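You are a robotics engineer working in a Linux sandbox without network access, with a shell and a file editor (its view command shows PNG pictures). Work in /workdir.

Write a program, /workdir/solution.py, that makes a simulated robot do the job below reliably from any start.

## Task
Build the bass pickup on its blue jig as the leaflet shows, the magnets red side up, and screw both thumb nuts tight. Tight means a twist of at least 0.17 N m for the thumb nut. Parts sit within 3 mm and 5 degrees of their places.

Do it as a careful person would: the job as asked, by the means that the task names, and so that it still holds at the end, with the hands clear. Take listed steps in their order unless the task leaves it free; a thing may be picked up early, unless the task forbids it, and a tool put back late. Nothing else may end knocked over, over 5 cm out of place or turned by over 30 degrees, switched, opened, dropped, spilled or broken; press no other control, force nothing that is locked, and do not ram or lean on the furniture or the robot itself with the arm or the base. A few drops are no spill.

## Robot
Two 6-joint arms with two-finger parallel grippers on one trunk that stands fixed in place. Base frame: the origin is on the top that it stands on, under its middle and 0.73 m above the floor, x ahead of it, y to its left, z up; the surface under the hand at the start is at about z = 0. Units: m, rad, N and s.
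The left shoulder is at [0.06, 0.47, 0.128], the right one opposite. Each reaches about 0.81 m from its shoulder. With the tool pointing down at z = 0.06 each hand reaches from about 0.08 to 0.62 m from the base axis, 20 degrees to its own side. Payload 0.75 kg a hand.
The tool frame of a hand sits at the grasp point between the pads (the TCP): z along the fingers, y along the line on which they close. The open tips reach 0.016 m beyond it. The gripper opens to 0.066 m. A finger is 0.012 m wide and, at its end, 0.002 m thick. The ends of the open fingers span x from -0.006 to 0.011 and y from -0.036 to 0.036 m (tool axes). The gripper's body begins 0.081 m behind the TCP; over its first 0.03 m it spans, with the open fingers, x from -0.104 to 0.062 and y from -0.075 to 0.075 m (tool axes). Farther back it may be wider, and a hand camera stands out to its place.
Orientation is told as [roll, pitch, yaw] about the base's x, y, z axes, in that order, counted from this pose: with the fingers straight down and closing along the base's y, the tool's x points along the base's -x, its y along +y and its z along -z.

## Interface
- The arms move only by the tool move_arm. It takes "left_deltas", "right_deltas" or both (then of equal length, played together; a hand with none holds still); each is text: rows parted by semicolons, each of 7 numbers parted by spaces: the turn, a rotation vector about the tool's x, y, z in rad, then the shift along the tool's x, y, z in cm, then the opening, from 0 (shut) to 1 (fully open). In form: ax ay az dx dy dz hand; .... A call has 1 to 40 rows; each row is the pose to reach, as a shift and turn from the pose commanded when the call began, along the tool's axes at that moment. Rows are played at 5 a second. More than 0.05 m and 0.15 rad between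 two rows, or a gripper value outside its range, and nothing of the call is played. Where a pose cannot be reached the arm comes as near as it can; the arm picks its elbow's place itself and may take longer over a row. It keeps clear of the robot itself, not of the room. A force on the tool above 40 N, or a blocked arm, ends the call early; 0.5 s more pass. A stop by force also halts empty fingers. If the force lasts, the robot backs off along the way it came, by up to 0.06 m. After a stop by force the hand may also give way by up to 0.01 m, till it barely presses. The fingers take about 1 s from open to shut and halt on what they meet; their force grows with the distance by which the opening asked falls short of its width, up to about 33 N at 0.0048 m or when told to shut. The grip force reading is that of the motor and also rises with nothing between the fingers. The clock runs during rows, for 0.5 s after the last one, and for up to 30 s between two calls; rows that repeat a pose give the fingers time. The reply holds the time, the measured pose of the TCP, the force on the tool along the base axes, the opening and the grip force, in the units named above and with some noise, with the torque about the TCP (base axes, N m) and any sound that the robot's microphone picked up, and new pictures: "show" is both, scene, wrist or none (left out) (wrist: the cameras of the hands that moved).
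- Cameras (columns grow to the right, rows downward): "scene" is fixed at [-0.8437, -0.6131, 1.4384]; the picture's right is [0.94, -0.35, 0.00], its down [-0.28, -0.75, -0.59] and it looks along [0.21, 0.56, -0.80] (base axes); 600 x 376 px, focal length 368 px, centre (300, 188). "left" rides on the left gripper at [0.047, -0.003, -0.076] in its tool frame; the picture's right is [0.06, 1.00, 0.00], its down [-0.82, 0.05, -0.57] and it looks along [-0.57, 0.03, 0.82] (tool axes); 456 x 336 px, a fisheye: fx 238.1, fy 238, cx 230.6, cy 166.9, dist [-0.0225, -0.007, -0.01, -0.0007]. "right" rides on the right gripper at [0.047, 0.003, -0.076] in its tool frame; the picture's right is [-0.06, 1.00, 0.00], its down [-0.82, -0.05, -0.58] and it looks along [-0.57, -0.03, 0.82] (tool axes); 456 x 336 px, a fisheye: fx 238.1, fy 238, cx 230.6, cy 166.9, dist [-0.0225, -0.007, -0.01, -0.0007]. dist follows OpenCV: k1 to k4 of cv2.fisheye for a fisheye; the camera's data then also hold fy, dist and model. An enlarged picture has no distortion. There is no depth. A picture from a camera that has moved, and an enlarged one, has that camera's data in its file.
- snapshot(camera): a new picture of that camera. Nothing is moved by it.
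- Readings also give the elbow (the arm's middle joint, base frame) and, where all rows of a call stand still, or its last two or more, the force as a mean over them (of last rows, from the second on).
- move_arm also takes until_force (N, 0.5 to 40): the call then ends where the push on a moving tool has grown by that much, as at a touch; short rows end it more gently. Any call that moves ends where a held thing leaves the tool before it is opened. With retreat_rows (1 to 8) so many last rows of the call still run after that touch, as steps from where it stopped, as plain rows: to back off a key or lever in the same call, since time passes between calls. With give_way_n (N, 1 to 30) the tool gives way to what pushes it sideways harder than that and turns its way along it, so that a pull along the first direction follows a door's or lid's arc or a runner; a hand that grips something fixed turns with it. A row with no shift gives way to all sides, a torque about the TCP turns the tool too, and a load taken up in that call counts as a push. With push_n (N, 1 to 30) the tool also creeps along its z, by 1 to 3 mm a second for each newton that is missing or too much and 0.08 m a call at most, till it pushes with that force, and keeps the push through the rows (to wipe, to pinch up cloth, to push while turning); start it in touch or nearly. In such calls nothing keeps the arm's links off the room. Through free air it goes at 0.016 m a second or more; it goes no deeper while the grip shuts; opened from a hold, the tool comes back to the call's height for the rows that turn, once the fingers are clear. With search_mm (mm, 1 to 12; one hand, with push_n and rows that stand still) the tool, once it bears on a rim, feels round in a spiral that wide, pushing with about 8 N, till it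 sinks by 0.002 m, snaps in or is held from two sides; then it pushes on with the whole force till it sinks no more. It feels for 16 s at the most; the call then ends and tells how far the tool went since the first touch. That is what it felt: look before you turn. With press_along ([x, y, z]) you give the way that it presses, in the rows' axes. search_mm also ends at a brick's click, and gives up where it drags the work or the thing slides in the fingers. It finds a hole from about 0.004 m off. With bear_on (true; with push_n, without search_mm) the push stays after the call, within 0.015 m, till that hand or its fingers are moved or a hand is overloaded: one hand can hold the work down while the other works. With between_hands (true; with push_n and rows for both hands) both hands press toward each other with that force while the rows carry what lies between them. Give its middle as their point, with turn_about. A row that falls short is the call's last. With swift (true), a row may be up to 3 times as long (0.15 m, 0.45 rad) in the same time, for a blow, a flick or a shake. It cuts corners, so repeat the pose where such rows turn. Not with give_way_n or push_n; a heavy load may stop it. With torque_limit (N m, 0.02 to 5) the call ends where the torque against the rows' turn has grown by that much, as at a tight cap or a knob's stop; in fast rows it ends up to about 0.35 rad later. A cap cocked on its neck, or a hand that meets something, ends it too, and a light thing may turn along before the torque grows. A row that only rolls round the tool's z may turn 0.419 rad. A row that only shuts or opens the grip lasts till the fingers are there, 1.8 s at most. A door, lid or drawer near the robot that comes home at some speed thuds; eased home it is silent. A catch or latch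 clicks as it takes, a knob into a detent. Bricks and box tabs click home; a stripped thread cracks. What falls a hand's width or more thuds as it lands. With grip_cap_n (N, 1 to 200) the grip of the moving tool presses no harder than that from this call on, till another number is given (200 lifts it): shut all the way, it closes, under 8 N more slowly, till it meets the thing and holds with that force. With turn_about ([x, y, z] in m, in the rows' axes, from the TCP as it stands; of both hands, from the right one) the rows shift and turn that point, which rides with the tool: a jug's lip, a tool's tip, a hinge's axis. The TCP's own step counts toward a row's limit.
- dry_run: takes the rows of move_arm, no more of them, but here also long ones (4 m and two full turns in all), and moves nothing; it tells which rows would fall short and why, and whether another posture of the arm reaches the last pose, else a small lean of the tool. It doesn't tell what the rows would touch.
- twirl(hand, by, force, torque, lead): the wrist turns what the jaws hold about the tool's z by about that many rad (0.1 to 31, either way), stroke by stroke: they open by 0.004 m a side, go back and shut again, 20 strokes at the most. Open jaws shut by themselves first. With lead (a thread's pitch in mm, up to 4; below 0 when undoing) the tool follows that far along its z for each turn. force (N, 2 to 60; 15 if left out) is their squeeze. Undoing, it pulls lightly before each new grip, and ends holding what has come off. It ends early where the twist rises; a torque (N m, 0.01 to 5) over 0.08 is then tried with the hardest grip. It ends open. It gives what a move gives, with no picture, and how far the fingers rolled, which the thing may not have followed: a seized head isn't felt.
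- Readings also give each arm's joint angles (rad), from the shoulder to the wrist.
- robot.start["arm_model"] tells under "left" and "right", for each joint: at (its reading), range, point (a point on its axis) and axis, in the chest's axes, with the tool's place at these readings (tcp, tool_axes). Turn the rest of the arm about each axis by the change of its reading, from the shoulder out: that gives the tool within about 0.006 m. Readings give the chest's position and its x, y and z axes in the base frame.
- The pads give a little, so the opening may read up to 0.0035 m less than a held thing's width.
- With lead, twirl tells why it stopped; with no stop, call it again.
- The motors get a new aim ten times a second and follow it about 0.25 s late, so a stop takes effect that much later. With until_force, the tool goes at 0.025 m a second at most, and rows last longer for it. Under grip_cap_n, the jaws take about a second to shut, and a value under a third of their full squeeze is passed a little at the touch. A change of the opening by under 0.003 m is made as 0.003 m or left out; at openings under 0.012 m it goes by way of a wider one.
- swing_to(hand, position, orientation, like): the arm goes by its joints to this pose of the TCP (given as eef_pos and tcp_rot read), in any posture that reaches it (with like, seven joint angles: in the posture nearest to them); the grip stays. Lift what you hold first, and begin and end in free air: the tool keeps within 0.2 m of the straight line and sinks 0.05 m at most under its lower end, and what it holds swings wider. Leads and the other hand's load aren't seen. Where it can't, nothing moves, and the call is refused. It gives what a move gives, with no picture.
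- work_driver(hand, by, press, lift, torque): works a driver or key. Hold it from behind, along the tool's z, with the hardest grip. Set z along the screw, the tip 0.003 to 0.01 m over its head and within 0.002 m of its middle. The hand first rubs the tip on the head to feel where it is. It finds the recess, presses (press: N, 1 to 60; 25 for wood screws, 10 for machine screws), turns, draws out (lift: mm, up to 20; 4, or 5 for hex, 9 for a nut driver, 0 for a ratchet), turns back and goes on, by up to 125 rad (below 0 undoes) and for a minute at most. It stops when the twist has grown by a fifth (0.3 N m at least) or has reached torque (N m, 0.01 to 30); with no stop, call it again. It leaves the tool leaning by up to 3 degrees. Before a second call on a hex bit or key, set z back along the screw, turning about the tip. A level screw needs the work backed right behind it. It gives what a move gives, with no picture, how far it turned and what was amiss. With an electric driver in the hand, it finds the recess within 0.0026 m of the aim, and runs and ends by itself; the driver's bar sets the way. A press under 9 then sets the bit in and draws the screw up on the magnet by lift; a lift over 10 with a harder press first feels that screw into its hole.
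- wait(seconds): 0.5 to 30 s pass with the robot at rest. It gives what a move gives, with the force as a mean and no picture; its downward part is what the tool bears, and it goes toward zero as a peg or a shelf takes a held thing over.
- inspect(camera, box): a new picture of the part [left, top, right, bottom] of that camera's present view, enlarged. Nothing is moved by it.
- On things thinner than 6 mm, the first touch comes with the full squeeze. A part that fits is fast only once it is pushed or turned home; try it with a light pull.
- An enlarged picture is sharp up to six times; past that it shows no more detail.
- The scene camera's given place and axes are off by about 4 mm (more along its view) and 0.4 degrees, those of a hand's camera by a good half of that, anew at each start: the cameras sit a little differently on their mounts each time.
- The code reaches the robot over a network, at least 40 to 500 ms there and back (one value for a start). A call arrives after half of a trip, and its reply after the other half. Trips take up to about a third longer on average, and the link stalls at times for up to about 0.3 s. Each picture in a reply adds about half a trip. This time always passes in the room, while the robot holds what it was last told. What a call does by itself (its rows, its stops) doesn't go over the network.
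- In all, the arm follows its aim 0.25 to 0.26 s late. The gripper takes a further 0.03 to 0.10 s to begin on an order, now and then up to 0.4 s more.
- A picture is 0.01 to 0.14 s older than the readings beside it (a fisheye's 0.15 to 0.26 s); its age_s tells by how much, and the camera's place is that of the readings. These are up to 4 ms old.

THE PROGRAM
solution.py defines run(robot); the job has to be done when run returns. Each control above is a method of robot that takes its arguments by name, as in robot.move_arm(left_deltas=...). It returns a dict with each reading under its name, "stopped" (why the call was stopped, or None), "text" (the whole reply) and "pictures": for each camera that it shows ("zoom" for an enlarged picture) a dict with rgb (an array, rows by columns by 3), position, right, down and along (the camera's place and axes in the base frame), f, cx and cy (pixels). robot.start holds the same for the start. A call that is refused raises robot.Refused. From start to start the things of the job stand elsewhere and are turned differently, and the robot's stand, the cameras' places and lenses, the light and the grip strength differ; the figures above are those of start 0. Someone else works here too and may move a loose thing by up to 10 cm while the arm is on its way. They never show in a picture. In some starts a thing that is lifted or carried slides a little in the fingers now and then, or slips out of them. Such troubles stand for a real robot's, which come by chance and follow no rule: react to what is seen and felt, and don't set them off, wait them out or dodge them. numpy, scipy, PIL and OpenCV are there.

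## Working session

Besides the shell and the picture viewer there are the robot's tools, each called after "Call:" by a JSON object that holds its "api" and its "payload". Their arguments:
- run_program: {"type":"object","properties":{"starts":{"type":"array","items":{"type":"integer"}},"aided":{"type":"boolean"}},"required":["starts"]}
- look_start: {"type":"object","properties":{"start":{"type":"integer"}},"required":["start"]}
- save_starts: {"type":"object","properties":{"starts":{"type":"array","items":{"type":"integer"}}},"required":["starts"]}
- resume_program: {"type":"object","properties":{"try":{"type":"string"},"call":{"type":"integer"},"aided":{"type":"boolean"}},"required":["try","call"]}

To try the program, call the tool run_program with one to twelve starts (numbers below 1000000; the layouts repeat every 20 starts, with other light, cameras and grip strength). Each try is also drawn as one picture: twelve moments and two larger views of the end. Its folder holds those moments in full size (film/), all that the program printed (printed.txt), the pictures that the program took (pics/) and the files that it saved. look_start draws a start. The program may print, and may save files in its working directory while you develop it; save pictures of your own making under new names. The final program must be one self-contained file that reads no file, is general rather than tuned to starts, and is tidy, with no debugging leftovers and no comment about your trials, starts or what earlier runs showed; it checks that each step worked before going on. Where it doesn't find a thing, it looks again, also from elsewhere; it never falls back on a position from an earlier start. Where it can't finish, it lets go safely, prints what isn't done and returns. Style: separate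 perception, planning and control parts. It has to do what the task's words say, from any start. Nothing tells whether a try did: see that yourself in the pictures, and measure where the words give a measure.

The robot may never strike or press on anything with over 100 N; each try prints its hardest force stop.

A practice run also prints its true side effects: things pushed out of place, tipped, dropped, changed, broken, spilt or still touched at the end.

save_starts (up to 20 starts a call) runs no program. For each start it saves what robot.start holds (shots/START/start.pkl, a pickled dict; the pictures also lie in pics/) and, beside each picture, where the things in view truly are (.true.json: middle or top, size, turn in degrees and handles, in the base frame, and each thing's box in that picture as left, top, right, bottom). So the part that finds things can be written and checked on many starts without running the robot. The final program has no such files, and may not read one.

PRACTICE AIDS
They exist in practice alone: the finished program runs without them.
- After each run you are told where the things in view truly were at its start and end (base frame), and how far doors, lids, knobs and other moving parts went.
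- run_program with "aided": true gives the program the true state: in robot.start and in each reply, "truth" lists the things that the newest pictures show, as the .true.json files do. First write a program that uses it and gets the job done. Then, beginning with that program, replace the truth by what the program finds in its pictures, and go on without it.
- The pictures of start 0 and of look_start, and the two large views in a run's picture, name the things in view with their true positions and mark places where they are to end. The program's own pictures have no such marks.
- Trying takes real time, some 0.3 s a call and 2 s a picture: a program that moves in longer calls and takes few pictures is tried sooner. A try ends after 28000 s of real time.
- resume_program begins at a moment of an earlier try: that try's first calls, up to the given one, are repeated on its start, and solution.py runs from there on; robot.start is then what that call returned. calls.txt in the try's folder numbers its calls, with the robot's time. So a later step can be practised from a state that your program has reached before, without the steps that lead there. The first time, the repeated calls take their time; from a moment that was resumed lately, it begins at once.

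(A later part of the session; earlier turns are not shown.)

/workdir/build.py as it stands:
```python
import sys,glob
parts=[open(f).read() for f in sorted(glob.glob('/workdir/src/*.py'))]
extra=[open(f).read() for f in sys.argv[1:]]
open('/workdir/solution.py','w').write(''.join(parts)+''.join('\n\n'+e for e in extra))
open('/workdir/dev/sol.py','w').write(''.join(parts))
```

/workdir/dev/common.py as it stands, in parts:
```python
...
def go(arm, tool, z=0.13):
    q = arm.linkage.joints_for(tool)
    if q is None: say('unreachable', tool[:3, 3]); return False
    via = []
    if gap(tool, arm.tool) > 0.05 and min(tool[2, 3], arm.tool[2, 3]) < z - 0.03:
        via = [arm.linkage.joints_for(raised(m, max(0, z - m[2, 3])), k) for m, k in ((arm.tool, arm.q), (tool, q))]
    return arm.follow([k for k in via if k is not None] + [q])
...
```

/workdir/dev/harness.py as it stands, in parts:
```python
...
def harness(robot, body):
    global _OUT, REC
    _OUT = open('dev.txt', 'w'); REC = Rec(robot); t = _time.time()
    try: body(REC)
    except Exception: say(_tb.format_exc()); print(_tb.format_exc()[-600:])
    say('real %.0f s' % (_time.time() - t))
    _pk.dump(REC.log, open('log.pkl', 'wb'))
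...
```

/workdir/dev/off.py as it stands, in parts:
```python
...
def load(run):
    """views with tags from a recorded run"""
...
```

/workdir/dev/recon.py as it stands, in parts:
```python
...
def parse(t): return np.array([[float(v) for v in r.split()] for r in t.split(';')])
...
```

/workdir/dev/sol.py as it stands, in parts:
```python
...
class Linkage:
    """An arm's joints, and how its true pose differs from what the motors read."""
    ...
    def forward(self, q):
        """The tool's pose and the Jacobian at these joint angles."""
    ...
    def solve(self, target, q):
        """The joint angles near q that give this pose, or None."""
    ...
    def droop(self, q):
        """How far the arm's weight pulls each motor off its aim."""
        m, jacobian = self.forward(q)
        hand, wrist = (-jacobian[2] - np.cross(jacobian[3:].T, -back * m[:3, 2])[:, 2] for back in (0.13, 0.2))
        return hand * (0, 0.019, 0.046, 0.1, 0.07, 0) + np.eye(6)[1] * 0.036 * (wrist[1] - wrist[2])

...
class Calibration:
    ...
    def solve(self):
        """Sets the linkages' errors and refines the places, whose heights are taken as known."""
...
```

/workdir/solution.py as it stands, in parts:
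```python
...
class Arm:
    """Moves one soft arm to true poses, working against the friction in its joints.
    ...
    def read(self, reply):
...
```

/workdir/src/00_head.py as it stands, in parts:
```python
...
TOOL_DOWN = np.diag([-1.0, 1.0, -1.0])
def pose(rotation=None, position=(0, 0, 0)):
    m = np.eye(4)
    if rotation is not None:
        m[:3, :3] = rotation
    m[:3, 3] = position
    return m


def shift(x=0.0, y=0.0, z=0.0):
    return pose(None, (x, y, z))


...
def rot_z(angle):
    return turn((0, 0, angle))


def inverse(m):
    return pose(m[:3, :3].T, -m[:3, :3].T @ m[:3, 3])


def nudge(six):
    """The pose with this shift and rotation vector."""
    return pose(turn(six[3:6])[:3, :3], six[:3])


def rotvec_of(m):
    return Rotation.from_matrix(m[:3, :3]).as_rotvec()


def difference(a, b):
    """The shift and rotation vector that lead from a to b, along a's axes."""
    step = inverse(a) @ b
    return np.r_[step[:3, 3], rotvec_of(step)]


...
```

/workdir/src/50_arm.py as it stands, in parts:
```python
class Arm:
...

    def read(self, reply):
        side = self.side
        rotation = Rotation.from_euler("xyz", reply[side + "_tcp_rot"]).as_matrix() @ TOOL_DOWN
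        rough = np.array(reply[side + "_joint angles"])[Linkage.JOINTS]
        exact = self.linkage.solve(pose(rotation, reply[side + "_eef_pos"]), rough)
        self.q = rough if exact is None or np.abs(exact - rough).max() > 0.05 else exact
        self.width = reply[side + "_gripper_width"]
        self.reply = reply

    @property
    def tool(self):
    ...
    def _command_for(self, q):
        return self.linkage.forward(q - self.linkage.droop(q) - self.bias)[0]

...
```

View /workdir/view/a.png

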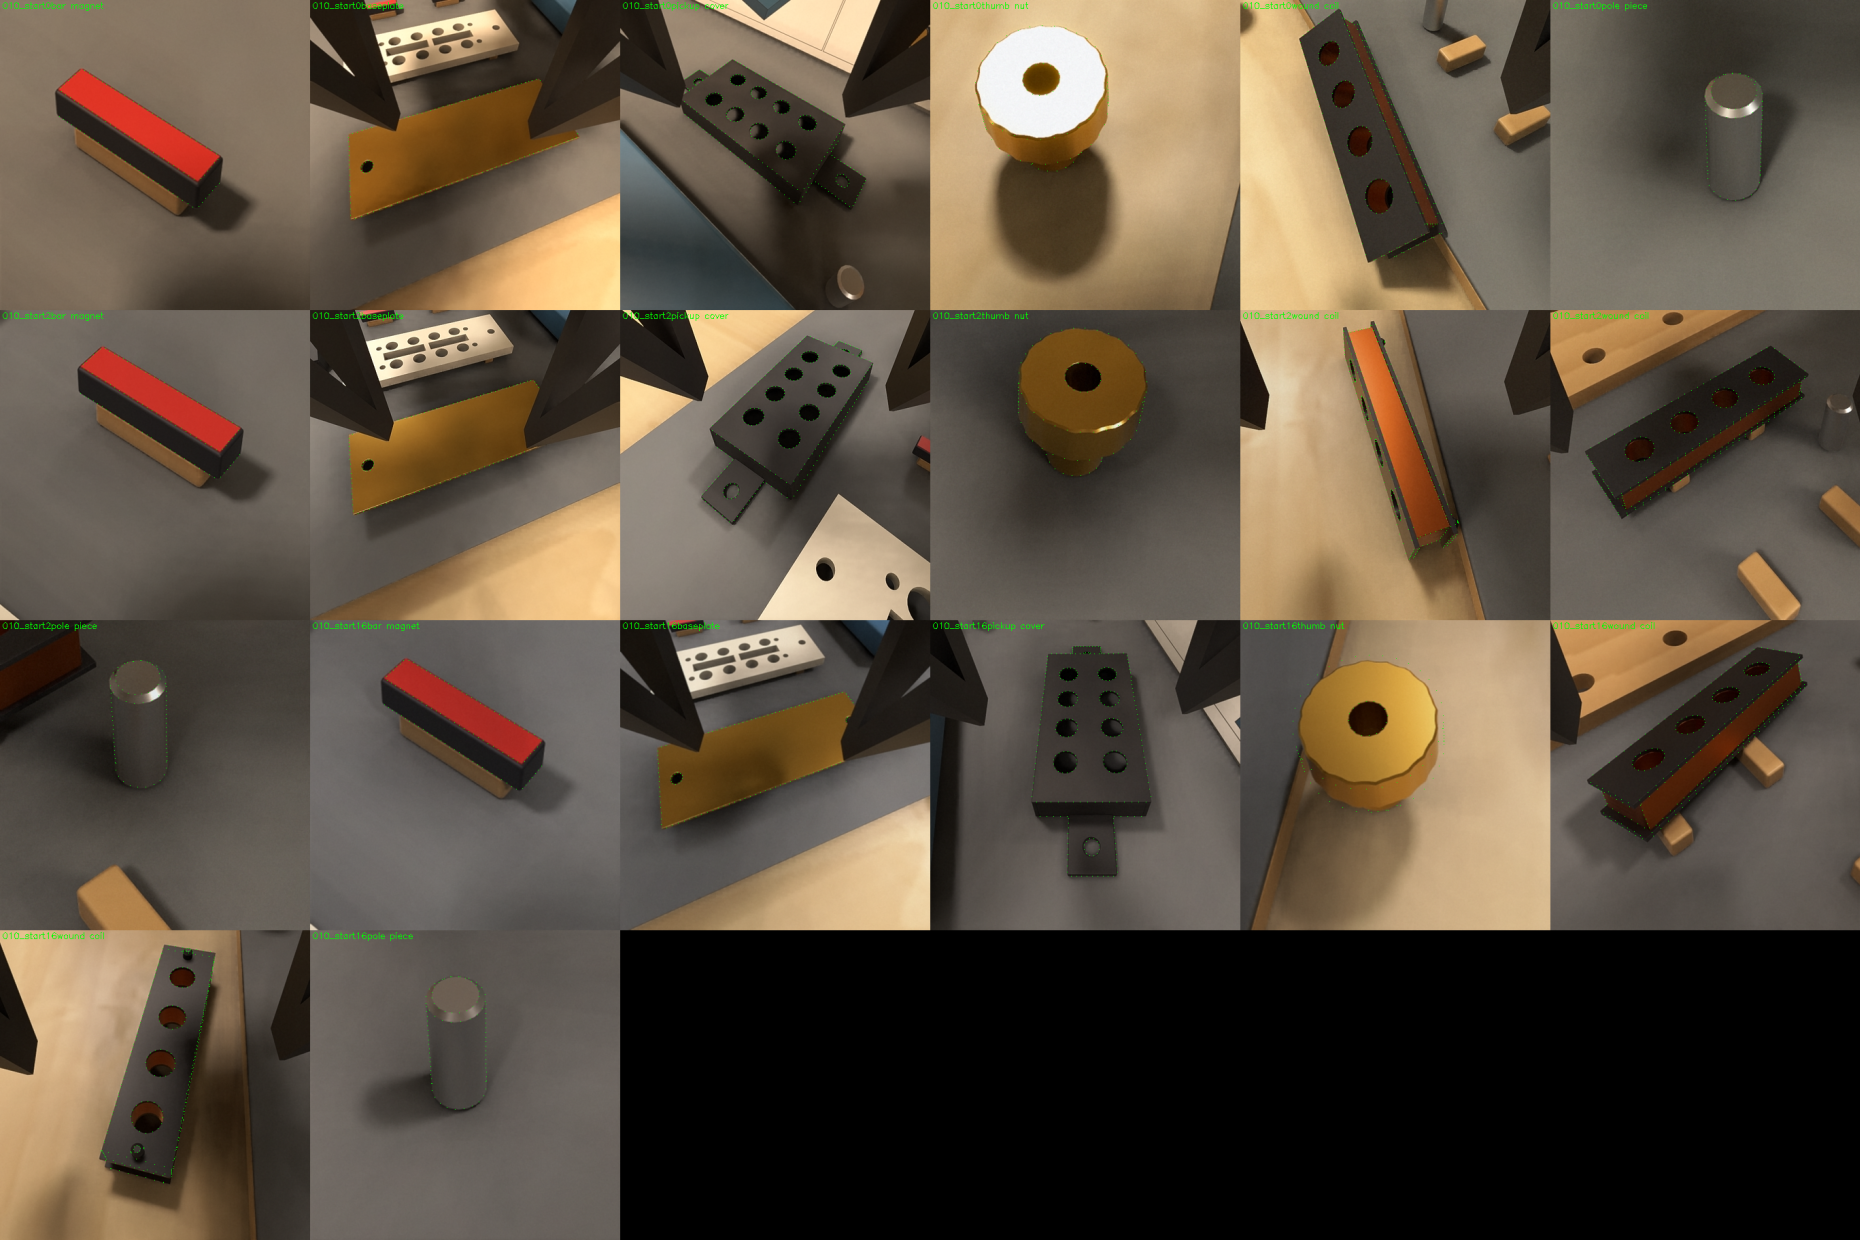

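```bash
cd /workdir
cd dev; cat > a.py <<'E'
import pickle,numpy as np
np.set_printoptions(linewidth=200,suppress=True,precision=1)
log=pickle.load(open('/workdir/runs/008_start2/log.pkl','rb'))
print(len(log),log[0].keys() if isinstance(log[0],dict) else type(log[0]))
from collections import Counter
print(Counter(e.get('tag') for e in log if isinstance(e,dict)))
for e in log[:3]: print({k:(v if k!='r' else '..') for k,v in e.items()} if 'arm_model' not in str(e)[:100000] else 'start')
E
python3 a.py; ls ../exp; ls ../runs/008_start2
```

```text
38 dict_keys(['tag', 'side', 'cp', 'cR', 'r'])
Counter({'hold': 24, 'dither': 6, '': 2, 'buzz0.005': 2, 'buzz0.010': 2, 'buzz0.015': 2})
{'tag': '', 'side': 'left', 'cp': array([0.3, 0.1, 0.1]), 'cR': array([[-0.,  1.,  0.],
       [ 1.,  0.,  0.],
       [ 0.,  0., -1.]]), 'r': '..'}
{'tag': '', 'side': 'right', 'cp': array([ 0.3, -0.2,  0.1]), 'cR': array([[-0., -1.,  0.],
       [-1.,  0.,  0.],
       [ 0.,  0., -1.]]), 'r': '..'}
{'tag': 'dither', 'dq': array([ 0.,  0., -0.,  0.,  0.,  0.]), 'q0': {'left': array([ 0.9,  0.3,  1.6, -0. ,  1.2, -0.6]), 'right': array([ 0.8,  0.1,  1.9, -0. ,  1.1, -0.8])}, 'r': '..'}
a1.py
a2.py
a3.py
a4.py
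a5.py
a6.py
a7.py
a8.py
base.py
d4.pkl
e1.py
e2.py
e3.py
e4.py
e5.py
kin.py
vis.py
calls.txt
film
film.png
log.pkl
model.pkl
pics
printed.txt
solution.py
```

```bash
cd /workdir/dev; sed -n '/^def run/,$p' ../runs/008_start2/solution.py | head -60; cat > a.py <<'E'
from off import *
log=pickle.load(open('/workdir/runs/008_start2/log.pkl','rb'))
st=pickle.load(open('/workdir/shots/2/start.pkl','rb'))
class R: start=st
arms={s:Arm(R,s) for s in('left','right')}
np.set_printoptions(precision=1)
for e in log[2:]:
    o=[]
    for s,a in arms.items():
        a.read(e['r']);o.append((a.q-e['q0'][s])*1e3)
    print(e['tag'],round(e['r']['time'],1),e['dq']*1e3,*o)
E
python3 a.py
```

```text
def run(robot):
    A = {s: Arm(robot, s) for s in ('left', 'right')}
    K = {s: Kin(robot.start, s) for s in A}
    P = {'left': [0.32, 0.12, 0.09], 'right': [0.32, -0.2, 0.09]}
    Y = {'left': -1.57, 'right': 1.57}
    q0 = {}
    for s in A:
        A[s].go(P[s], rpy2R([0, 0, Y[s]])); q0[s] = K[s].ik(np.array(P[s]), rpy2R([0, 0, Y[s]]), A[s].q[J])
    def both(dqs, tag):
        kw = {}
        for s in A:
            poses = [(*K[s].fk(q0[s] + d), 1) for d in dqs]
            kw[s + '_deltas'] = A[s].rows(poses); A[s].cp, A[s].cR = poses[-1][:2]
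        r = robot.move_arm(**kw)
        LOG.append(dict(tag=tag, dq=dqs[-1], q0=q0, r={k: v for k, v in r.items() if k not in ('pictures', 'truth')}))
    sg = np.array([1, 1, -1, 1, 1, 1.])
    def dither():
        both([a * sg for a in [0.02, -0.016, 0.012, -0.009, 0.006, -0.004, 0.002, 0] for _ in range(2)], 'dither')
    for d in ([4, 4, 4, 0, 0, 0], [-4, -4, 4, 0, 0, 0], [6, -7, -7, 0, 0, 0], [0, 0, 0, 4, 4, 4], [0, 0, 0, -4, -4, -4], [0]*6):
        dither()
        for k in range(4): both([np.array(d) * 1e-3] * 5, 'hold')
    for amp in (0.005, 0.01, 0.015):
        for d in ([4, 4, 4, 4, 4, 4], [-4, -4, -4, -4, -4, -4]):
            d = np.array(d) * 1e-3
            both([d + amp * sg * (-1) ** k * min(1, (12 - k) / 6) for k in range(13)], 'buzz%.3f' % amp)
    pickle.dump(robot.start['arm_model'], open('model.pkl','wb'))
    save()
dither 10.8 [ 0.  0. -0.  0.  0.  0.] [-1.9 -0.8  3.3  1.1 -0.6 -1. ] [-0.9  1.   1.3  4.7 -0.9 -2.1]
hold 12.4 [4. 4. 4. 0. 0. 0.] [-2.   0.1  2.   1.7 -0.9 -1.4] [-0.1  0.7  2.   1.6 -1.3  2. ]
hold 14.2 [4. 4. 4. 0. 0. 0.] [-1.8  0.   2.5  1.7 -1.3 -1.2] [ 0.1  0.6  2.5  1.6 -1.7  2.2]
hold 15.8 [4. 4. 4. 0. 0. 0.] [-1.6 -0.1  2.9  1.7 -1.7 -1. ] [ 1.   1.4  1.7  0.1 -0.3  3.8]
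hold 17.5 [4. 4. 4. 0. 0. 0.] [-1.1  0.3  2.4  1.1 -0.7 -0.3] [ 1.4  1.   2.3  0.1 -0.5  4.1]
dither 21.4 [ 0.  0. -0.  0.  0.  0.] [-0.4 -0.8  6.6  2.1 -6.8  0. ] [-1.4  0.5  3.4  1.6 -2.5 -1.3]
hold 23.1 [-4. -4.  4.  0.  0.  0.] [-1.1 -0.2  4.5 -1.3 -2.7  0.6] [-1.4 -1.4  5.6  1.5 -5.6 -1.3]
hold 24.7 [-4. -4.  4.  0.  0.  0.] [-1.1 -0.3  4.3 -1.3 -2.4  0.6] [-1.6 -1.7  5.7  1.5 -5.4 -1.5]
hold 26.4 [-4. -4.  4.  0.  0.  0.] [-1.4 -0.4  4.2 -1.3 -2.2  0.3] [-1.6 -1.9  5.5  1.5 -5.1 -1.5]
hold 28.1 [-4. -4.  4.  0.  0.  0.] [-1.4 -0.6  4.1 -1.3 -1.9  0.3] [-2.  -1.9  5.5  1.5 -5.1 -1.8]
dither 31.9 [ 0.  0. -0.  0.  0.  0.] [-1.3  1.   3.  -1.7 -0.3 -0.5] [-0.7 -1.3  3.3  1.6 -0.6 -3.5]
hold 33.6 [ 6. -7. -7.  0.  0.  0.] [ 1.1 -0.4  3.5 -1.7  0.7  2.8] [-0.1 -0.4 -1.6  1.6  3.4 -3. ]
hold 35.3 [ 6. -7. -7.  0.  0.  0.] [ 1.7 -0.4  1.7 -2.5  1.9  3.7] [ 0.  -1.6 -1.5  1.5  1.6 -2.8]
hold 37.0 [ 6. -7. -7.  0.  0.  0.] [ 1.7  0.3 -0.8 -1.3  2.1  3.3] [ 0.4 -1.6 -2.6  1.5  2.7 -2.4]
hold 38.6 [ 6. -7. -7.  0.  0.  0.] [ 2.7 -0.3 -0.9 -3.   1.7  4.9] [ 1.2 -2.4 -2.6  0.7  1.4 -1.3]
dither 42.5 [ 0.  0. -0.  0.  0.  0.] [-1.2  0.6  1.6  0.4  0.6 -5.1] [ 4.2 -1.1  3.4 -1.5 -0.8  2.7]
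hold 44.2 [0. 0. 0. 4. 4. 4.] [-1.7  1.2  0.7  6.   2.3 -6.6] [ 3.1 -0.8  2.6  7.  -1.2 -1.1]
hold 45.8 [0. 0. 0. 4. 4. 4.] [-1.7  1.2  0.7  6.   2.3 -6.6] [ 2.9 -0.6  2.4  7.  -1.1 -1.3]
hold 47.5 [0. 0. 0. 4. 4. 4.] [-1.7  0.7  1.4  6.   2.1 -4.5] [ 2.5 -0.8  2.2  7.  -0.8  0.3]
hold 49.1 [0. 0. 0. 4. 4. 4.] [-1.7  0.7  1.4  6.   2.1 -4.5] [ 2.5 -0.8  2.2  7.  -0.8  0.3]
dither 53.0 [ 0.  0. -0.  0.  0.  0.] [-1.7  1.1  3.3  3.2  1.6  0.4] [-0.5  2.4  1.9  2.5  3.5  1.2]
hold 54.7 [ 0.  0.  0. -4. -4. -4.] [-1.3  0.6  3.7 -5.3 -4.3 -0.2] [-0.5  1.2  2.7 -5.4  1.1  0.5]
hold 56.4 [ 0.  0.  0. -4. -4. -4.] [-1.1  0.7  3.1 -5.3 -3.8 -0.1] [-0.1  1.4  1.8 -6.1  1.2  1.2]
hold 58.0 [ 0.  0.  0. -4. -4. -4.] [-1.   0.9  2.6 -5.3 -3.4  0. ] [-0.3  0.5  2.3 -5.4 -0.6  0.8]
hold 59.7 [ 0.  0.  0. -4. -4. -4.] [-0.9  1.   2.  -5.3 -3.   0.2] [-0.1  1.3  1.6 -5.4 -0.6  0.9]
dither 63.5 [ 0.  0. -0.  0.  0.  0.] [-1.4 -1.3  7.7  1.8 -0.2  1.2] [ 1.6  0.8  1.5 -0.7  1.3 -2.3]
hold 65.2 [0. 0. 0. 0. 0. 0.] [-1.5 -0.8  5.9  1.7  1.1  1.1] [ 1.2  0.2  1.9  0.1  0.7 -3. ]
hold 66.8 [0. 0. 0. 0. 0. 0.] [-2.1 -1.1  5.7  3.   0.   0.1] [ 1.2  0.5  1.1  0.1  1.2 -3. ]
hold 68.5 [0. 0. 0. 0. 0. 0.] [-2.  -0.8  4.1  2.2  0.7  0.4] [ 1.2  0.5  1.1  0.1  1.2 -3. ]
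hold 70.2 [0. 0. 0. 0. 0. 0.] [-2.1 -0.6  3.1  2.2  1.5  0.4] [ 1.2  0.4  1.   0.1  1.5 -3. ]
buzz0.005 73.4 [4. 4. 4. 4. 4. 4.] [1.6 0.1 2.6 2.7 4.  6.9] [1.9 0.7 1.3 5.7 5.7 5.3]
buzz0.005 76.7 [-4. -4. -4. -4. -4. -4.] [-1.8 -0.5  3.  -1.7 -8.6 -6.9] [-0.3 -1.3  2.2 -3.2 -3.7 -1.2]
buzz0.010 80.0 [4. 4. 4. 4. 4. 4.] [3.  0.4 3.6 2.9 4.1 5.2] [ 3.4 -0.   2.6  7.2  3.6  4.2]
buzz0.010 83.2 [-4. -4. -4. -4. -4. -4.] [-1.2  0.7  1.8 -4.7 -3.2 -1.4] [ 0.1 -0.5  2.2 -1.6 -3.1 -4.5]
buzz0.015 86.6 [4. 4. 4. 4. 4. 4.] [4.3 4.5 2.1 2.5 8.9 4.7] [4.8 1.8 4.2 4.9 2.4 3.5]
buzz0.015 89.8 [-4. -4. -4. -4. -4. -4.] [-3.5  2.5 -0.3 -0.4 -5.  -6.1] [-4.3 -0.8 -0.8 -0.9 -4.8 -6.1]
```

```bash
cd /workdir/dev; cat > a.py <<'E'
from off import *
log=pickle.load(open('/workdir/runs/008_start2/log.pkl','rb'))
st=pickle.load(open('/workdir/shots/2/start.pkl','rb'))
class R: start=st
arms={s:Arm(R,s) for s in('left','right')}
np.set_printoptions(precision=1)
a=arms['right'];D=[]
for e in log[2:]:
    a.read(e['r']);r=e['r'];qj=np.array(r['right_joint angles'])[Linkage.JOINTS]
    D.append(a.q-qj)
    if len(D)<22: print(e['tag'],e['dq']*1e3,(qj-e['q0']['right'])*1e3,(a.q-qj)*1e3,np.array(r['right_eef_pos'])*1e3,np.array(r['right_tcp_rot'])*1e3)
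print(np.std(D,0)*1e3)
print(log[3]['r']['text'])
E
python3 a.py
```

```text
dither [ 0.  0. -0.  0.  0.  0.] [ 0.4  1.2  2.3  2.7 -0.8  0.1] [-1.3 -0.3 -1.1  2.  -0.1 -2.2] [ 319.4 -199.8   89.3] [   4.   -2. 1569.]
hold [4. 4. 4. 0. 0. 0.] [ 0.4  1.2  2.3  0.7 -0.8  2.1] [-0.6 -0.5 -0.3  0.9 -0.5 -0.1] [ 319.5 -200.1   89.2] [   2.    0. 1567.]
hold [4. 4. 4. 0. 0. 0.] [ 0.4  1.2  2.3  0.7 -0.8  2.1] [-0.4 -0.6  0.1  0.9 -0.9  0.1] [ 319.4 -200.1   89.1] [   2.    0. 1567.]
hold [4. 4. 4. 0. 0. 0.] [ 0.4  1.2  2.3  0.7 -0.8  3.1] [ 0.5  0.2 -0.6 -0.6  0.5  0.6] [ 319.3 -200.1   89. ] [   2.    2. 1567.]
hold [4. 4. 4. 0. 0. 0.] [ 0.4  1.2  3.3  0.7 -0.8  3.1] [ 0.9 -0.2 -1.  -0.6  0.3  1. ] [ 319.1 -200.1   89. ] [   2.    2. 1567.]
dither [ 0.  0. -0.  0.  0.  0.] [-1.6  0.2  5.3  0.7 -3.8 -1.9] [ 0.1  0.2 -1.9  0.9  1.3  0.6] [ 319.7 -200.6   88.9] [   2.    0. 1569.]
hold [-4. -4.  4.  0.  0.  0.] [-1.6  0.2  5.3  0.7 -3.8 -1.9] [ 0.1 -1.6  0.2  0.8 -1.8  0.6] [ 319.7 -200.6   89. ] [   0.   -2. 1569.]
hold [-4. -4.  4.  0.  0.  0.] [-1.6 -1.8  5.3  0.7 -3.8 -1.9] [-0.1  0.1  0.4  0.8 -1.6  0.4] [ 319.7 -200.7   89.1] [   0.   -2. 1569.]
hold [-4. -4.  4.  0.  0.  0.] [-1.6 -1.8  5.3  0.7 -3.8 -1.9] [-0.1 -0.1  0.2  0.8 -1.3  0.4] [ 319.7 -200.7   89.2] [   0.   -2. 1569.]
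hold [-4. -4.  4.  0.  0.  0.] [-1.6 -1.8  5.3  0.7 -3.8 -1.9] [-0.4 -0.1  0.2  0.8 -1.3  0. ] [ 319.8 -200.8   89.2] [   0.   -2. 1569.]
dither [ 0.  0. -0.  0.  0.  0.] [ 0.4 -1.8  3.3  0.7 -0.8 -1.9] [-1.1  0.4  0.   0.9  0.2 -1.7] [ 319.3 -200.6   89.6] [   2.    0. 1572.]
hold [ 6. -7. -7.  0.  0.  0.] [ 0.4 -1.8  0.3  0.7  1.2 -1.9] [-0.6  1.4 -2.   0.9  2.2 -1.1] [ 319.7 -199.9   90.6] [   2.    0. 1572.]
hold [ 6. -7. -7.  0.  0.  0.] [ 0.4 -1.8 -1.7  0.7  1.2 -1.9] [-0.4  0.2  0.2  0.8  0.4 -0.9] [ 319.9 -199.6   91. ] [   0.   -2. 1572.]
hold [ 6. -7. -7.  0.  0.  0.] [ 0.4 -1.8 -1.7  2.7  3.2 -1.9] [-0.   0.2 -0.9 -1.2 -0.5 -0.5] [ 319.9 -199.4   91.3] [   0.   -2. 1572.]
hold [ 6. -7. -7.  0.  0.  0.] [ 0.4 -1.8 -3.7  2.7  3.2 -1.9] [ 0.7 -0.6  1.1 -2.  -1.8  0.6] [ 320.  -199.1   91.6] [  -2.   -3. 1572.]
dither [ 0.  0. -0.  0.  0.  0.] [ 3.4 -1.8  3.3 -1.3 -0.8  0.1] [ 0.8  0.7  0.  -0.2 -0.   2.6] [ 318.4 -199.7   89.5] [   0.    2. 1572.]
hold [0. 0. 0. 4. 4. 4.] [ 3.4 -1.8  3.3  5.7 -0.8  0.1] [-0.4  1.  -0.7  1.3 -0.4 -1.2] [ 317.8 -198.7   89.6] [   5.   -4. 1571.]
hold [0. 0. 0. 4. 4. 4.] [ 3.4 -1.8  3.3  5.7 -0.8  0.1] [-0.5  1.2 -1.   1.3 -0.4 -1.4] [ 317.9 -198.7   89.6] [   5.   -4. 1571.]
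hold [0. 0. 0. 4. 4. 4.] [ 3.4 -1.8  3.3  5.7 -0.8  0.1] [-0.9  1.  -1.1  1.3 -0.1  0.2] [ 318.  -198.8   89.7] [   5.   -4. 1569.]
hold [0. 0. 0. 4. 4. 4.] [ 3.4 -1.8  2.3  5.7 -0.8  0.1] [-0.9  1.  -0.1  1.3 -0.1  0.2] [ 318.  -198.8   89.7] [   5.   -4. 1569.]
dither [ 0.  0. -0.  0.  0.  0.] [0.4 1.2 3.3 2.7 1.2 2.1] [-1.   1.2 -1.4 -0.2  2.2 -0.9] [ 318.8 -200.8   88.6] [   7.    4. 1567.]
[0.6 0.7 0.8 0.9 1.  1.1]
time: 12.4
left_eef_pos: [0.3202, 0.1207, 0.0894]
left_tcp_rot: [-0.002, 0.0, -1.569]
left_ft_force: [0.3, 0.8, -0.1]
left_mean force: [-0.34, 0.67, 0.01]
left_wrist_torque: [-0.03, -0.02, -0.05]
left_gripper_width: 0.066
left_grip_force: 0.1
left_joint angles: [0.93, 0.332, 0.0, 1.59, 0.0, 1.222, -0.641]
left_elbow: [0.1518, 0.3461, 0.392]
right_eef_pos: [0.3195, -0.2001, 0.0892]
right_tcp_rot: [0.002, 0.0, 1.567]
right_ft_force: [1.6, 0.8, 0.9]
right_mean force: [0.96, 0.53, 0.38]
right_wrist_torque: [-0.01, 0.04, 0.03]
right_gripper_width: 0.066
right_grip_force: 0.1
right_joint angles: [0.805, 0.148, 0.0, 1.861, 0.0, 1.136, -0.764]
right_elbow: [0.1311, -0.396, 0.4159]
left joints allow a turn about the tool's z of: [2.269, -3.665]
right joints allow a turn about the tool's z of: [3.84, -2.269]
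chest position: [0.0, 0.0001, 0.128]
chest axes: [[1.0, 0.0, 0.0], [0.0, 1.0, 0.0], [0.0, 0.0, 1.0]]
```

```bash
cd /workdir/dev; cat recon.py | head -12; cat > a.py <<'E'
from off import *
from recon import parse
np.set_printoptions(precision=1)
def fuse(lk,r,side):
    rot=Rotation.from_euler("xyz", r[side + "_tcp_rot"]).as_matrix() @ TOOL_DOWN
    q0=np.array(r[side+"_joint angles"])[Linkage.JOINTS];m,J=lk.forward(q0)
    miss=np.r_[r[side+'_eef_pos']-m[:3,3],rotvec_of(pose(rot)@inverse(m))];w=np.r_[[15.]*3,[1]*3]
    return q0+np.linalg.lstsq(np.vstack([J*w[:,None],np.eye(6)]),np.r_[miss*w,np.zeros(6)],rcond=None)[0]
log=pickle.load(open('/workdir/runs/010_start2/log.pkl','rb'));st=log[0][2]
class R: start=st
side='left';a=Arm(R,side);lk=a.linkage;C=a.sent.copy();n=0;q=a.q;k=0;t=0
for name,kw,r in log[1:]:
    if name=='mark':continue
    n+=1
    if name=='move_arm' and side+'_deltas' in kw:
        rows=parse(kw[side+'_deltas']);mk=lambda x:C@nudge(np.r_[x[3:6]/100,x[:3]])
        c0=mk(rows[0]);C=mk(rows[-1]);q1=fuse(lk,r,side)
        if n>108 and k<46:
            k+=1;aim=lk.solve(c0,q);aim=aim+lk.droop(aim)
            print(n,len(rows),'pull',(aim-q)*1e3,'moved',(q1-q)*1e3,'mm',(lk.forward(q1)[0]-lk.forward(q)[0])[:3,3]*1e3)
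        q=q1
E
python3 a.py
```

```text
from off import *
def parse(t): return np.array([[float(v) for v in r.split()] for r in t.split(';')])
def recon(run,side):
    log=pickle.load(open(f'/workdir/runs/{run}/log.pkl','rb'));st=log[0][2]
    class R: start=st
    a=Arm(R,side);lk=a.linkage;C=lk.forward(a.q)[0];out=[];n=0
    for name,kw,r in log[1:]:
        if name=='mark':continue
        n+=1
        if name=='move_arm' and side+'_deltas' in kw:
            rows=parse(kw[side+'_deltas']);Cs=[C@pose(turn(x[:3])[:3,:3],x[3:6]/100) for x in rows];C=Cs[-1];a.read(r);out.append((n,r['time'],Cs,a.q.copy()))
    return lk,out
112 18 pull [ 24.8  37.4 -30.7  -0.8  -3.4 -37.3] moved [  548.    808.1  -745.8     1.5   -61.3 -1021.8] mm [  23.1 -301.7  -91.5]
113 5 pull [ -6.6  15.2  22.2  -0.5 -22.5  -4. ] moved [ -2.3  19.2  62.7  -1.5 -90.5  -2.5] mm [  2.5  -1.4 -28.2]
114 16 pull [ 14.6  19.8 -15.8  10.6  14.7  12.8] moved [0.9 3.6 2.9 3.  2.6 0.2] mm [-1.6  0.6 -2.6]
115 4 pull [ -9.2 -18.  -10.9  -1.8   1.7   0.5] moved [-3.  -3.2 -1.8 -3.3 -2.9 -0.2] mm [2.4 0.2 2.1]
116 26 pull [  3.6 -10.7   2.5   0.9   2.8   2.7] moved [ 0.8 -0.9  0.5  0.6  1.8  0.3] mm [-0.7  0.1  0.3]
117 26 pull [ 3.7 -9.1 -1.7 -0.6  1.   1.2] moved [ 0.8 -1.7  0.1  0.2 -1.4  0.4] mm [-0.2 -0.5  0.8]
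118 26 pull [-0.1 -0.4  1.  -1.3  3.  -1.7] moved [-0.1 -0.2  3.4 -1.4  2.9  0.1] mm [-0.5  1.4 -0.9]
119 26 pull [  4.1 -11.   -4.7  -0.9  -2.6  -0.7] moved [ 0.4 -1.1 -2.5  0.5 -5.5  1.2] mm [ 0.7 -1.7  1.3]
120 26 pull [ 0.1  6.4 -0.9  1.8  3.2 -3.5] moved [0.4 0.5 1.9 1.1 2.7 0.1] mm [-0.9  0.7 -0.8]
121 26 pull [-2.6 -5.4 -4.5 -3.8 -1.2 -5.3] moved [-0.7 -0.7 -2.2 -0.1  0.  -1.4] mm [ 0.6 -0.3  1. ]
122 26 pull [ 0.3  7.5  0.2 -2.1  0.8 -3.4] moved [ 0.   0.   1.7 -2.2 -3.5  0.2] mm [ 0.5 -0.  -0.5]
123 26 pull [ 4.4  8.7 -1.5  1.2  2.5 -1.3] moved [ 0.3  1.7  0.1  1.3 -3.7 -0.9] mm [-0.  -0.8 -0.9]
124 26 pull [ 0.5  9.2 -1.3  0.1  4.   1.3] moved [ 0.3  1.4 -0.3  0.1 -0.4  0.2] mm [-0.1 -0.2 -0.6]
125 4 pull [  0.2   0.8 -15.5  -1.4  17.7  -1.2] moved [-0.2 -0.5  0.3 -0.2  9.3 -0.1] mm [-0.9  1.7  0.2]
126 26 pull [ 1.  -7.3 -4.9 -3.   5.1  1.6] moved [-0.4 -0.9 -0.2  0.3 -2.3 -1.2] mm [ 0.4 -0.4  0.5]
127 5 pull [ 20.4 -15.  -27.4  -1.9  29.7  18.5] moved [ 55.  -17.3 -60.4   1.2  92.6  53.4] mm [-25.2 -11.   26.6]
128 5 pull [  0.6  15.8  17.3  -2.1 -16.7   4.6] moved [ -0.3  18.9  61.2  -3.2 -89.    2.1] mm [  1.8  -1.8 -27.6]
129 26 pull [ 3.1 -7.7 -5.9  0.3  9.2  3.2] moved [ 0.4 -0.8 -3.  -0.6  1.9  1.2] mm [ 0.1 -0.4  1.3]
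130 26 pull [ 2.3 -1.5  1.8  1.5  7.8  2.5] moved [ 0.5 -0.9  4.9  1.  -1.9  0.2] mm [-0.8  0.5 -1. ]
131 26 pull [-2.1 -8.3 -8.2 -1.6  5.4  3.1] moved [-0.6 -1.5  0.   1.8  1.4  2.1] mm [-0.2  0.2  0.7]
132 26 pull [-2.2 -7.6 -7.2 -5.7  3.5 -4.4] moved [-0.  -1.3 -1.4 -5.6 -0.5  0.4] mm [1.2 0.1 1.1]
133 26 pull [ 4.5  7.7 -5.8  0.4  3.3 -3.5] moved [-0.2  0.5 -1.3  3.8 -2.3 -3.9] mm [-0.2 -1.   0.1]
134 26 pull [ 1.8 10.3 -0.8 -1.8 10.3  1.4] moved [ 0.4  1.2  1.2 -0.1  7.3  0.2] mm [-1.   1.5 -0.9]
135 26 pull [ 1.1 -6.9 -6.2 -4.   4.7  1.6] moved [ 0.3 -1.  -1.7 -1.6  0.8 -0.7] mm [ 0.3 -0.2  1. ]
136 26 pull [ 1.5  0.7 -4.9  0.3  3.5  1.5] moved [ 0.2 -0.4  0.  -0.1  0.3  0.1] mm [-0.1 -0.   0.2]
137 26 pull [ 0.5  2.3 -5.4  0.8  2.7  1.7] moved [ 0.2 -0.2  0.1  0.1  0.2  0.1] mm [-0.1 -0.   0.1]
138 26 pull [-0.6  3.  -6.   1.1  2.   2. ] moved [ 0.   0.6 -1.3  0.   0.5 -0. ] mm [ 0.1 -0.2  0.1]
139 26 pull [-0.9  6.1 -4.9  1.4  0.9  2.5] moved [ 0.2  0.1 -0.2 -0.8 -0.4  0.2] mm [ 0.1 -0.1  0. ]
140 26 pull [-0.5  9.2 -5.3  1.5  1.1  2.5] moved [-0.2  1.   0.3  0.2 -1.9 -0.1] mm [ 0.2 -0.2 -0.6]
141 26 pull [ 0.5  7.8 -6.4  1.5  2.7  3.1] moved [ 0.1  0.4 -0.  -0.2  0.   0.1] mm [-0.   0.  -0.2]
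142 26 pull [ 0.7  6.3 -6.7  2.1  2.1  3.4] moved [ 0.1  0.8 -0.8  0.3 -1.   0. ] mm [ 0.1 -0.4 -0.2]
143 5 pull [-31.9 -32.7  18.4   4.1  13.2 -27.1] moved [-108.1  -93.8   63.6    4.7   29.4  -97.8] mm [32.7 44.9 27. ]
144 5 pull [  6.6  17.2  20.2   1.5 -18.4  -3.1] moved [  1.5  18.8  67.2  -0.3 -82.5  -6.7] mm [ -1.3   0.6 -28.7]
145 16 pull [ 16.6  18.5 -15.9  11.3  10.5  16.4] moved [ 1.   2.   0.5  1.6 -3.   1.3] mm [-0.4 -0.8 -1.1]
146 26 pull [  0.6 -10.3  -1.5  -0.3   6.7   3.2] moved [-0.1 -1.5  0.1 -0.8  0.6  0. ] mm [0.1 0.2 0.7]
147 26 pull [  2.6 -10.7  -1.9   1.7   6.7   4.4] moved [-0.  -2.   3.5  0.8 -6.5 -0.1] mm [ 0.1 -0.4 -0.1]
148 26 pull [  0.6 -10.2   0.5   2.8   5.8   3.2] moved [ 0.3 -1.  -0.  -0.4  2.3  0.2] mm [-0.3  0.3  0.5]
149 26 pull [  0.6 -11.3   1.4   1.2   4.5   3.2] moved [-0.3 -1.7  1.8  1.7  0.2 -0.4] mm [-0.4  0.3  0.3]
150 26 pull [ -0.8 -11.3  -5.7  -1.    2.4   2.5] moved [ 0.3 -1.5 -0.4 -2.6 -3.5  0.4] mm [ 0.8 -0.5  0.8]
151 26 pull [ 2.   0.5 -0.   3.1  5.6  4.6] moved [ 0.  -1.8  6.   4.7  3.  -0. ] mm [-2.   1.3 -0.9]
152 4 pull [  0.6  -2.1 -15.   -0.6   1.7   3.1] moved [-0.2  0.4 -4.2 -2.  -3.8 -0.4] mm [ 1.5 -1.3  1. ]
153 26 pull [-2.2  0.3 -2.   0.1  3.7  1. ] moved [-0.6 -1.   2.4  4.3  1.6 -2.3] mm [-1.   0.5 -0.2]
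154 26 pull [-4.  -7.1 -7.  -2.7 -0.1  1.5] moved [-1.  -0.6 -2.9 -2.3 -1.5  1.2] mm [ 1.4 -0.4  1.1]
155 26 pull [ 1.9  5.4 -3.3 -1.1  3.4  1.6] moved [ 0.3  0.5 -0.4 -0.6 -2.4  0.2] mm [ 0.3 -0.5 -0.1]
156 26 pull [ 1.3  6.5 -2.6  0.3  4.   0.7] moved [ 0.4  0.4  0.4 -1.2 -0.2 -0.7] mm [ 0.   0.1 -0.3]
157 26 pull [ 1.7  7.6 -3.   1.8  4.7  5. ] moved [ 0.2  1.6 -0.5  1.9 -4.5 -0.1] mm [ 0.2 -1.1 -0.6]
```

```bash
cd /workdir; python3 - <<'E'
s=open('src/50_arm.py').read()
old=s[s.index("    def read(self, reply):"):s.index("        self.width = reply[side")]
new='''    def read(self, reply):
        """Joins the coarse angle readings with the fine position reading."""
        side = self.side
        rotation = Rotation.from_euler("xyz", reply[side + "_tcp_rot"]).as_matrix() @ TOOL_DOWN
        rough = np.array(reply[side + "_joint angles"])[Linkage.JOINTS]
        m, jacobian = self.linkage.forward(rough)
        miss = np.r_[reply[side + "_eef_pos"] - m[:3, 3], rotvec_of(pose(rotation) @ inverse(m))]
        weighted = jacobian.T * np.repeat([225.0, 1.0], 3)
        self.q = rough + np.linalg.solve(weighted @ jacobian + np.eye(6), weighted @ miss)
'''
open('src/50_arm.py','w').write(s.replace(old,new))
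E
cat > dev/e8.py <<'E'
def body(robot):
    A = [Arm(robot, 'left'), Arm(robot, 'right')]
    go(A[0], shift(0.32, 0.12, 0.09) @ rot_z(-1.57) @ pose(TOOL_DOWN)); go(A[1], shift(0.32, -0.2, 0.09) @ rot_z(1.57) @ pose(TOOL_DOWN))
    q0 = [a.aim.copy() for a in A]; rng = np.random.default_rng(1); out = []
    def both(dqs, tag):
        kw = {}
        for a, q in zip(A, q0):
            steps = [difference(a.sent, a._command_for(q + d)) for d in dqs]
            kw[a.side + '_deltas'] = "; ".join(" ".join("%.6f" % v for v in (*s[3:], *s[:3] * 100, 1)) for s in steps); a.sent = a._command_for(q + dqs[-1])
        r = robot.move_arm(**kw)
        for a in A: a.read(r)
        out.append((tag, r['time'], dqs[-1], [a.q - q for a, q in zip(A, q0)], [(a.linkage.forward(a.q)[0] - a.linkage.forward(q)[0])[:3, 3] for a, q in zip(A, q0)]))
    sw = np.array([1.5, 2.0, -1.5, 1.0, 1.0, 1.2]) * 0.01
    def dither(n=3):
        for k in range(n): both([s * sw * (-1) ** k for s in (1, -0.8, 0.62, -0.47, 0.34, -0.22, 0.1, 0) for _ in range(2)], 'dither')
    dither(4)
    for k in range(40): both([rng.normal(size=6) * 0.7e-3], 'tiny')
    dither(4)
    for j, step in ((2, 1), (4, -1), (3, 1), (0, 1), (1, 2)):
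        for k in range(1, 13): both([np.eye(6)[j] * k * step * 1e-3] * 2, 'ramp%d' % j)
        dither(2)
    _pk.dump(out, open('out.pkl', 'wb'))
def run(robot): harness(robot, body)
E
python3 build.py dev/harness.py dev/common.py dev/e8.py
```

```text
(no output)
```

Call:
{"api": "run_program", "payload": {"starts": [2]}}

```text
start 2: the program ran to its end; ended at 178 s after 120 calls; force stops 0; side effects: none; picture: runs/011_start2/film.png
truly, at the start (base frame, m): baseplate middle [0.23, 0.24, 0.021], turned -90.0 degrees; spacer frame middle [0.315, 0.24, 0.024], turned -90.0 degrees; bar magnet middle [0.388, 0.275, 0.023], turned -90.0 degrees; bar magnet middle [0.388, 0.205, 0.023], turned -90.0 degrees; wound coil middle [0.154, -0.126, 0.011], turned 98.0 degrees; wound coil middle [0.274, -0.17, 0.025], turned -90.0 degrees; pole piece middle [0.43, -0.237, 0.025], turned 38.0 degrees; pole piece middle [0.395, 0.006, 0.025], turned 110.0 degrees; pole piece middle [0.244, -0.21, 0.025], turned -23.0 degrees; pole piece middle [0.337, -0.29, 0.025], turned -120.0 degrees; pole piece middle [0.475, -0.249, 0.025], turned -26.0 degrees; pole piece middle [0.478, -0.019, 0.025], turned -90.0 degrees; pole piece middle [0.439, -0.105, 0.025], turned 106.0 degrees; pickup cover middle [0.375, 0.357, 0.02], turned -176.0 degrees; thumb nut middle [0.228, -0.027, 0.025], turned -38.0 degrees; thumb nut middle [0.2, 0.115, 0.025], turned 119.0 degrees
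truly, at the end (base frame, m): baseplate middle [0.23, 0.24, 0.021], turned -90.0 degrees; spacer frame middle [0.315, 0.24, 0.024], turned -90.0 degrees; bar magnet middle [0.388, 0.275, 0.023], turned -90.0 degrees; bar magnet middle [0.388, 0.205, 0.023], turned -90.0 degrees; wound coil middle [0.154, -0.126, 0.011], turned 98.0 degrees; wound coil middle [0.274, -0.17, 0.025], turned -90.0 degrees; pole piece middle [0.43, -0.237, 0.025], turned 38.0 degrees; pole piece middle [0.395, 0.006, 0.025], turned 110.0 degrees; pole piece middle [0.244, -0.21, 0.025], turned -23.0 degrees; pole piece middle [0.337, -0.29, 0.025], turned -120.0 degrees; pole piece middle [0.475, -0.249, 0.025], turned -26.0 degrees; pole piece middle [0.478, -0.019, 0.025], turned -90.0 degrees; pole piece middle [0.418, -0.036, 0.025], turned -97.0 degrees; pickup cover middle [0.375, 0.357, 0.02], turned -176.0 degrees; thumb nut middle [0.228, -0.027, 0.025], turned -38.0 degrees; thumb nut middle [0.2, 0.115, 0.025], turned 119.0 degrees
```

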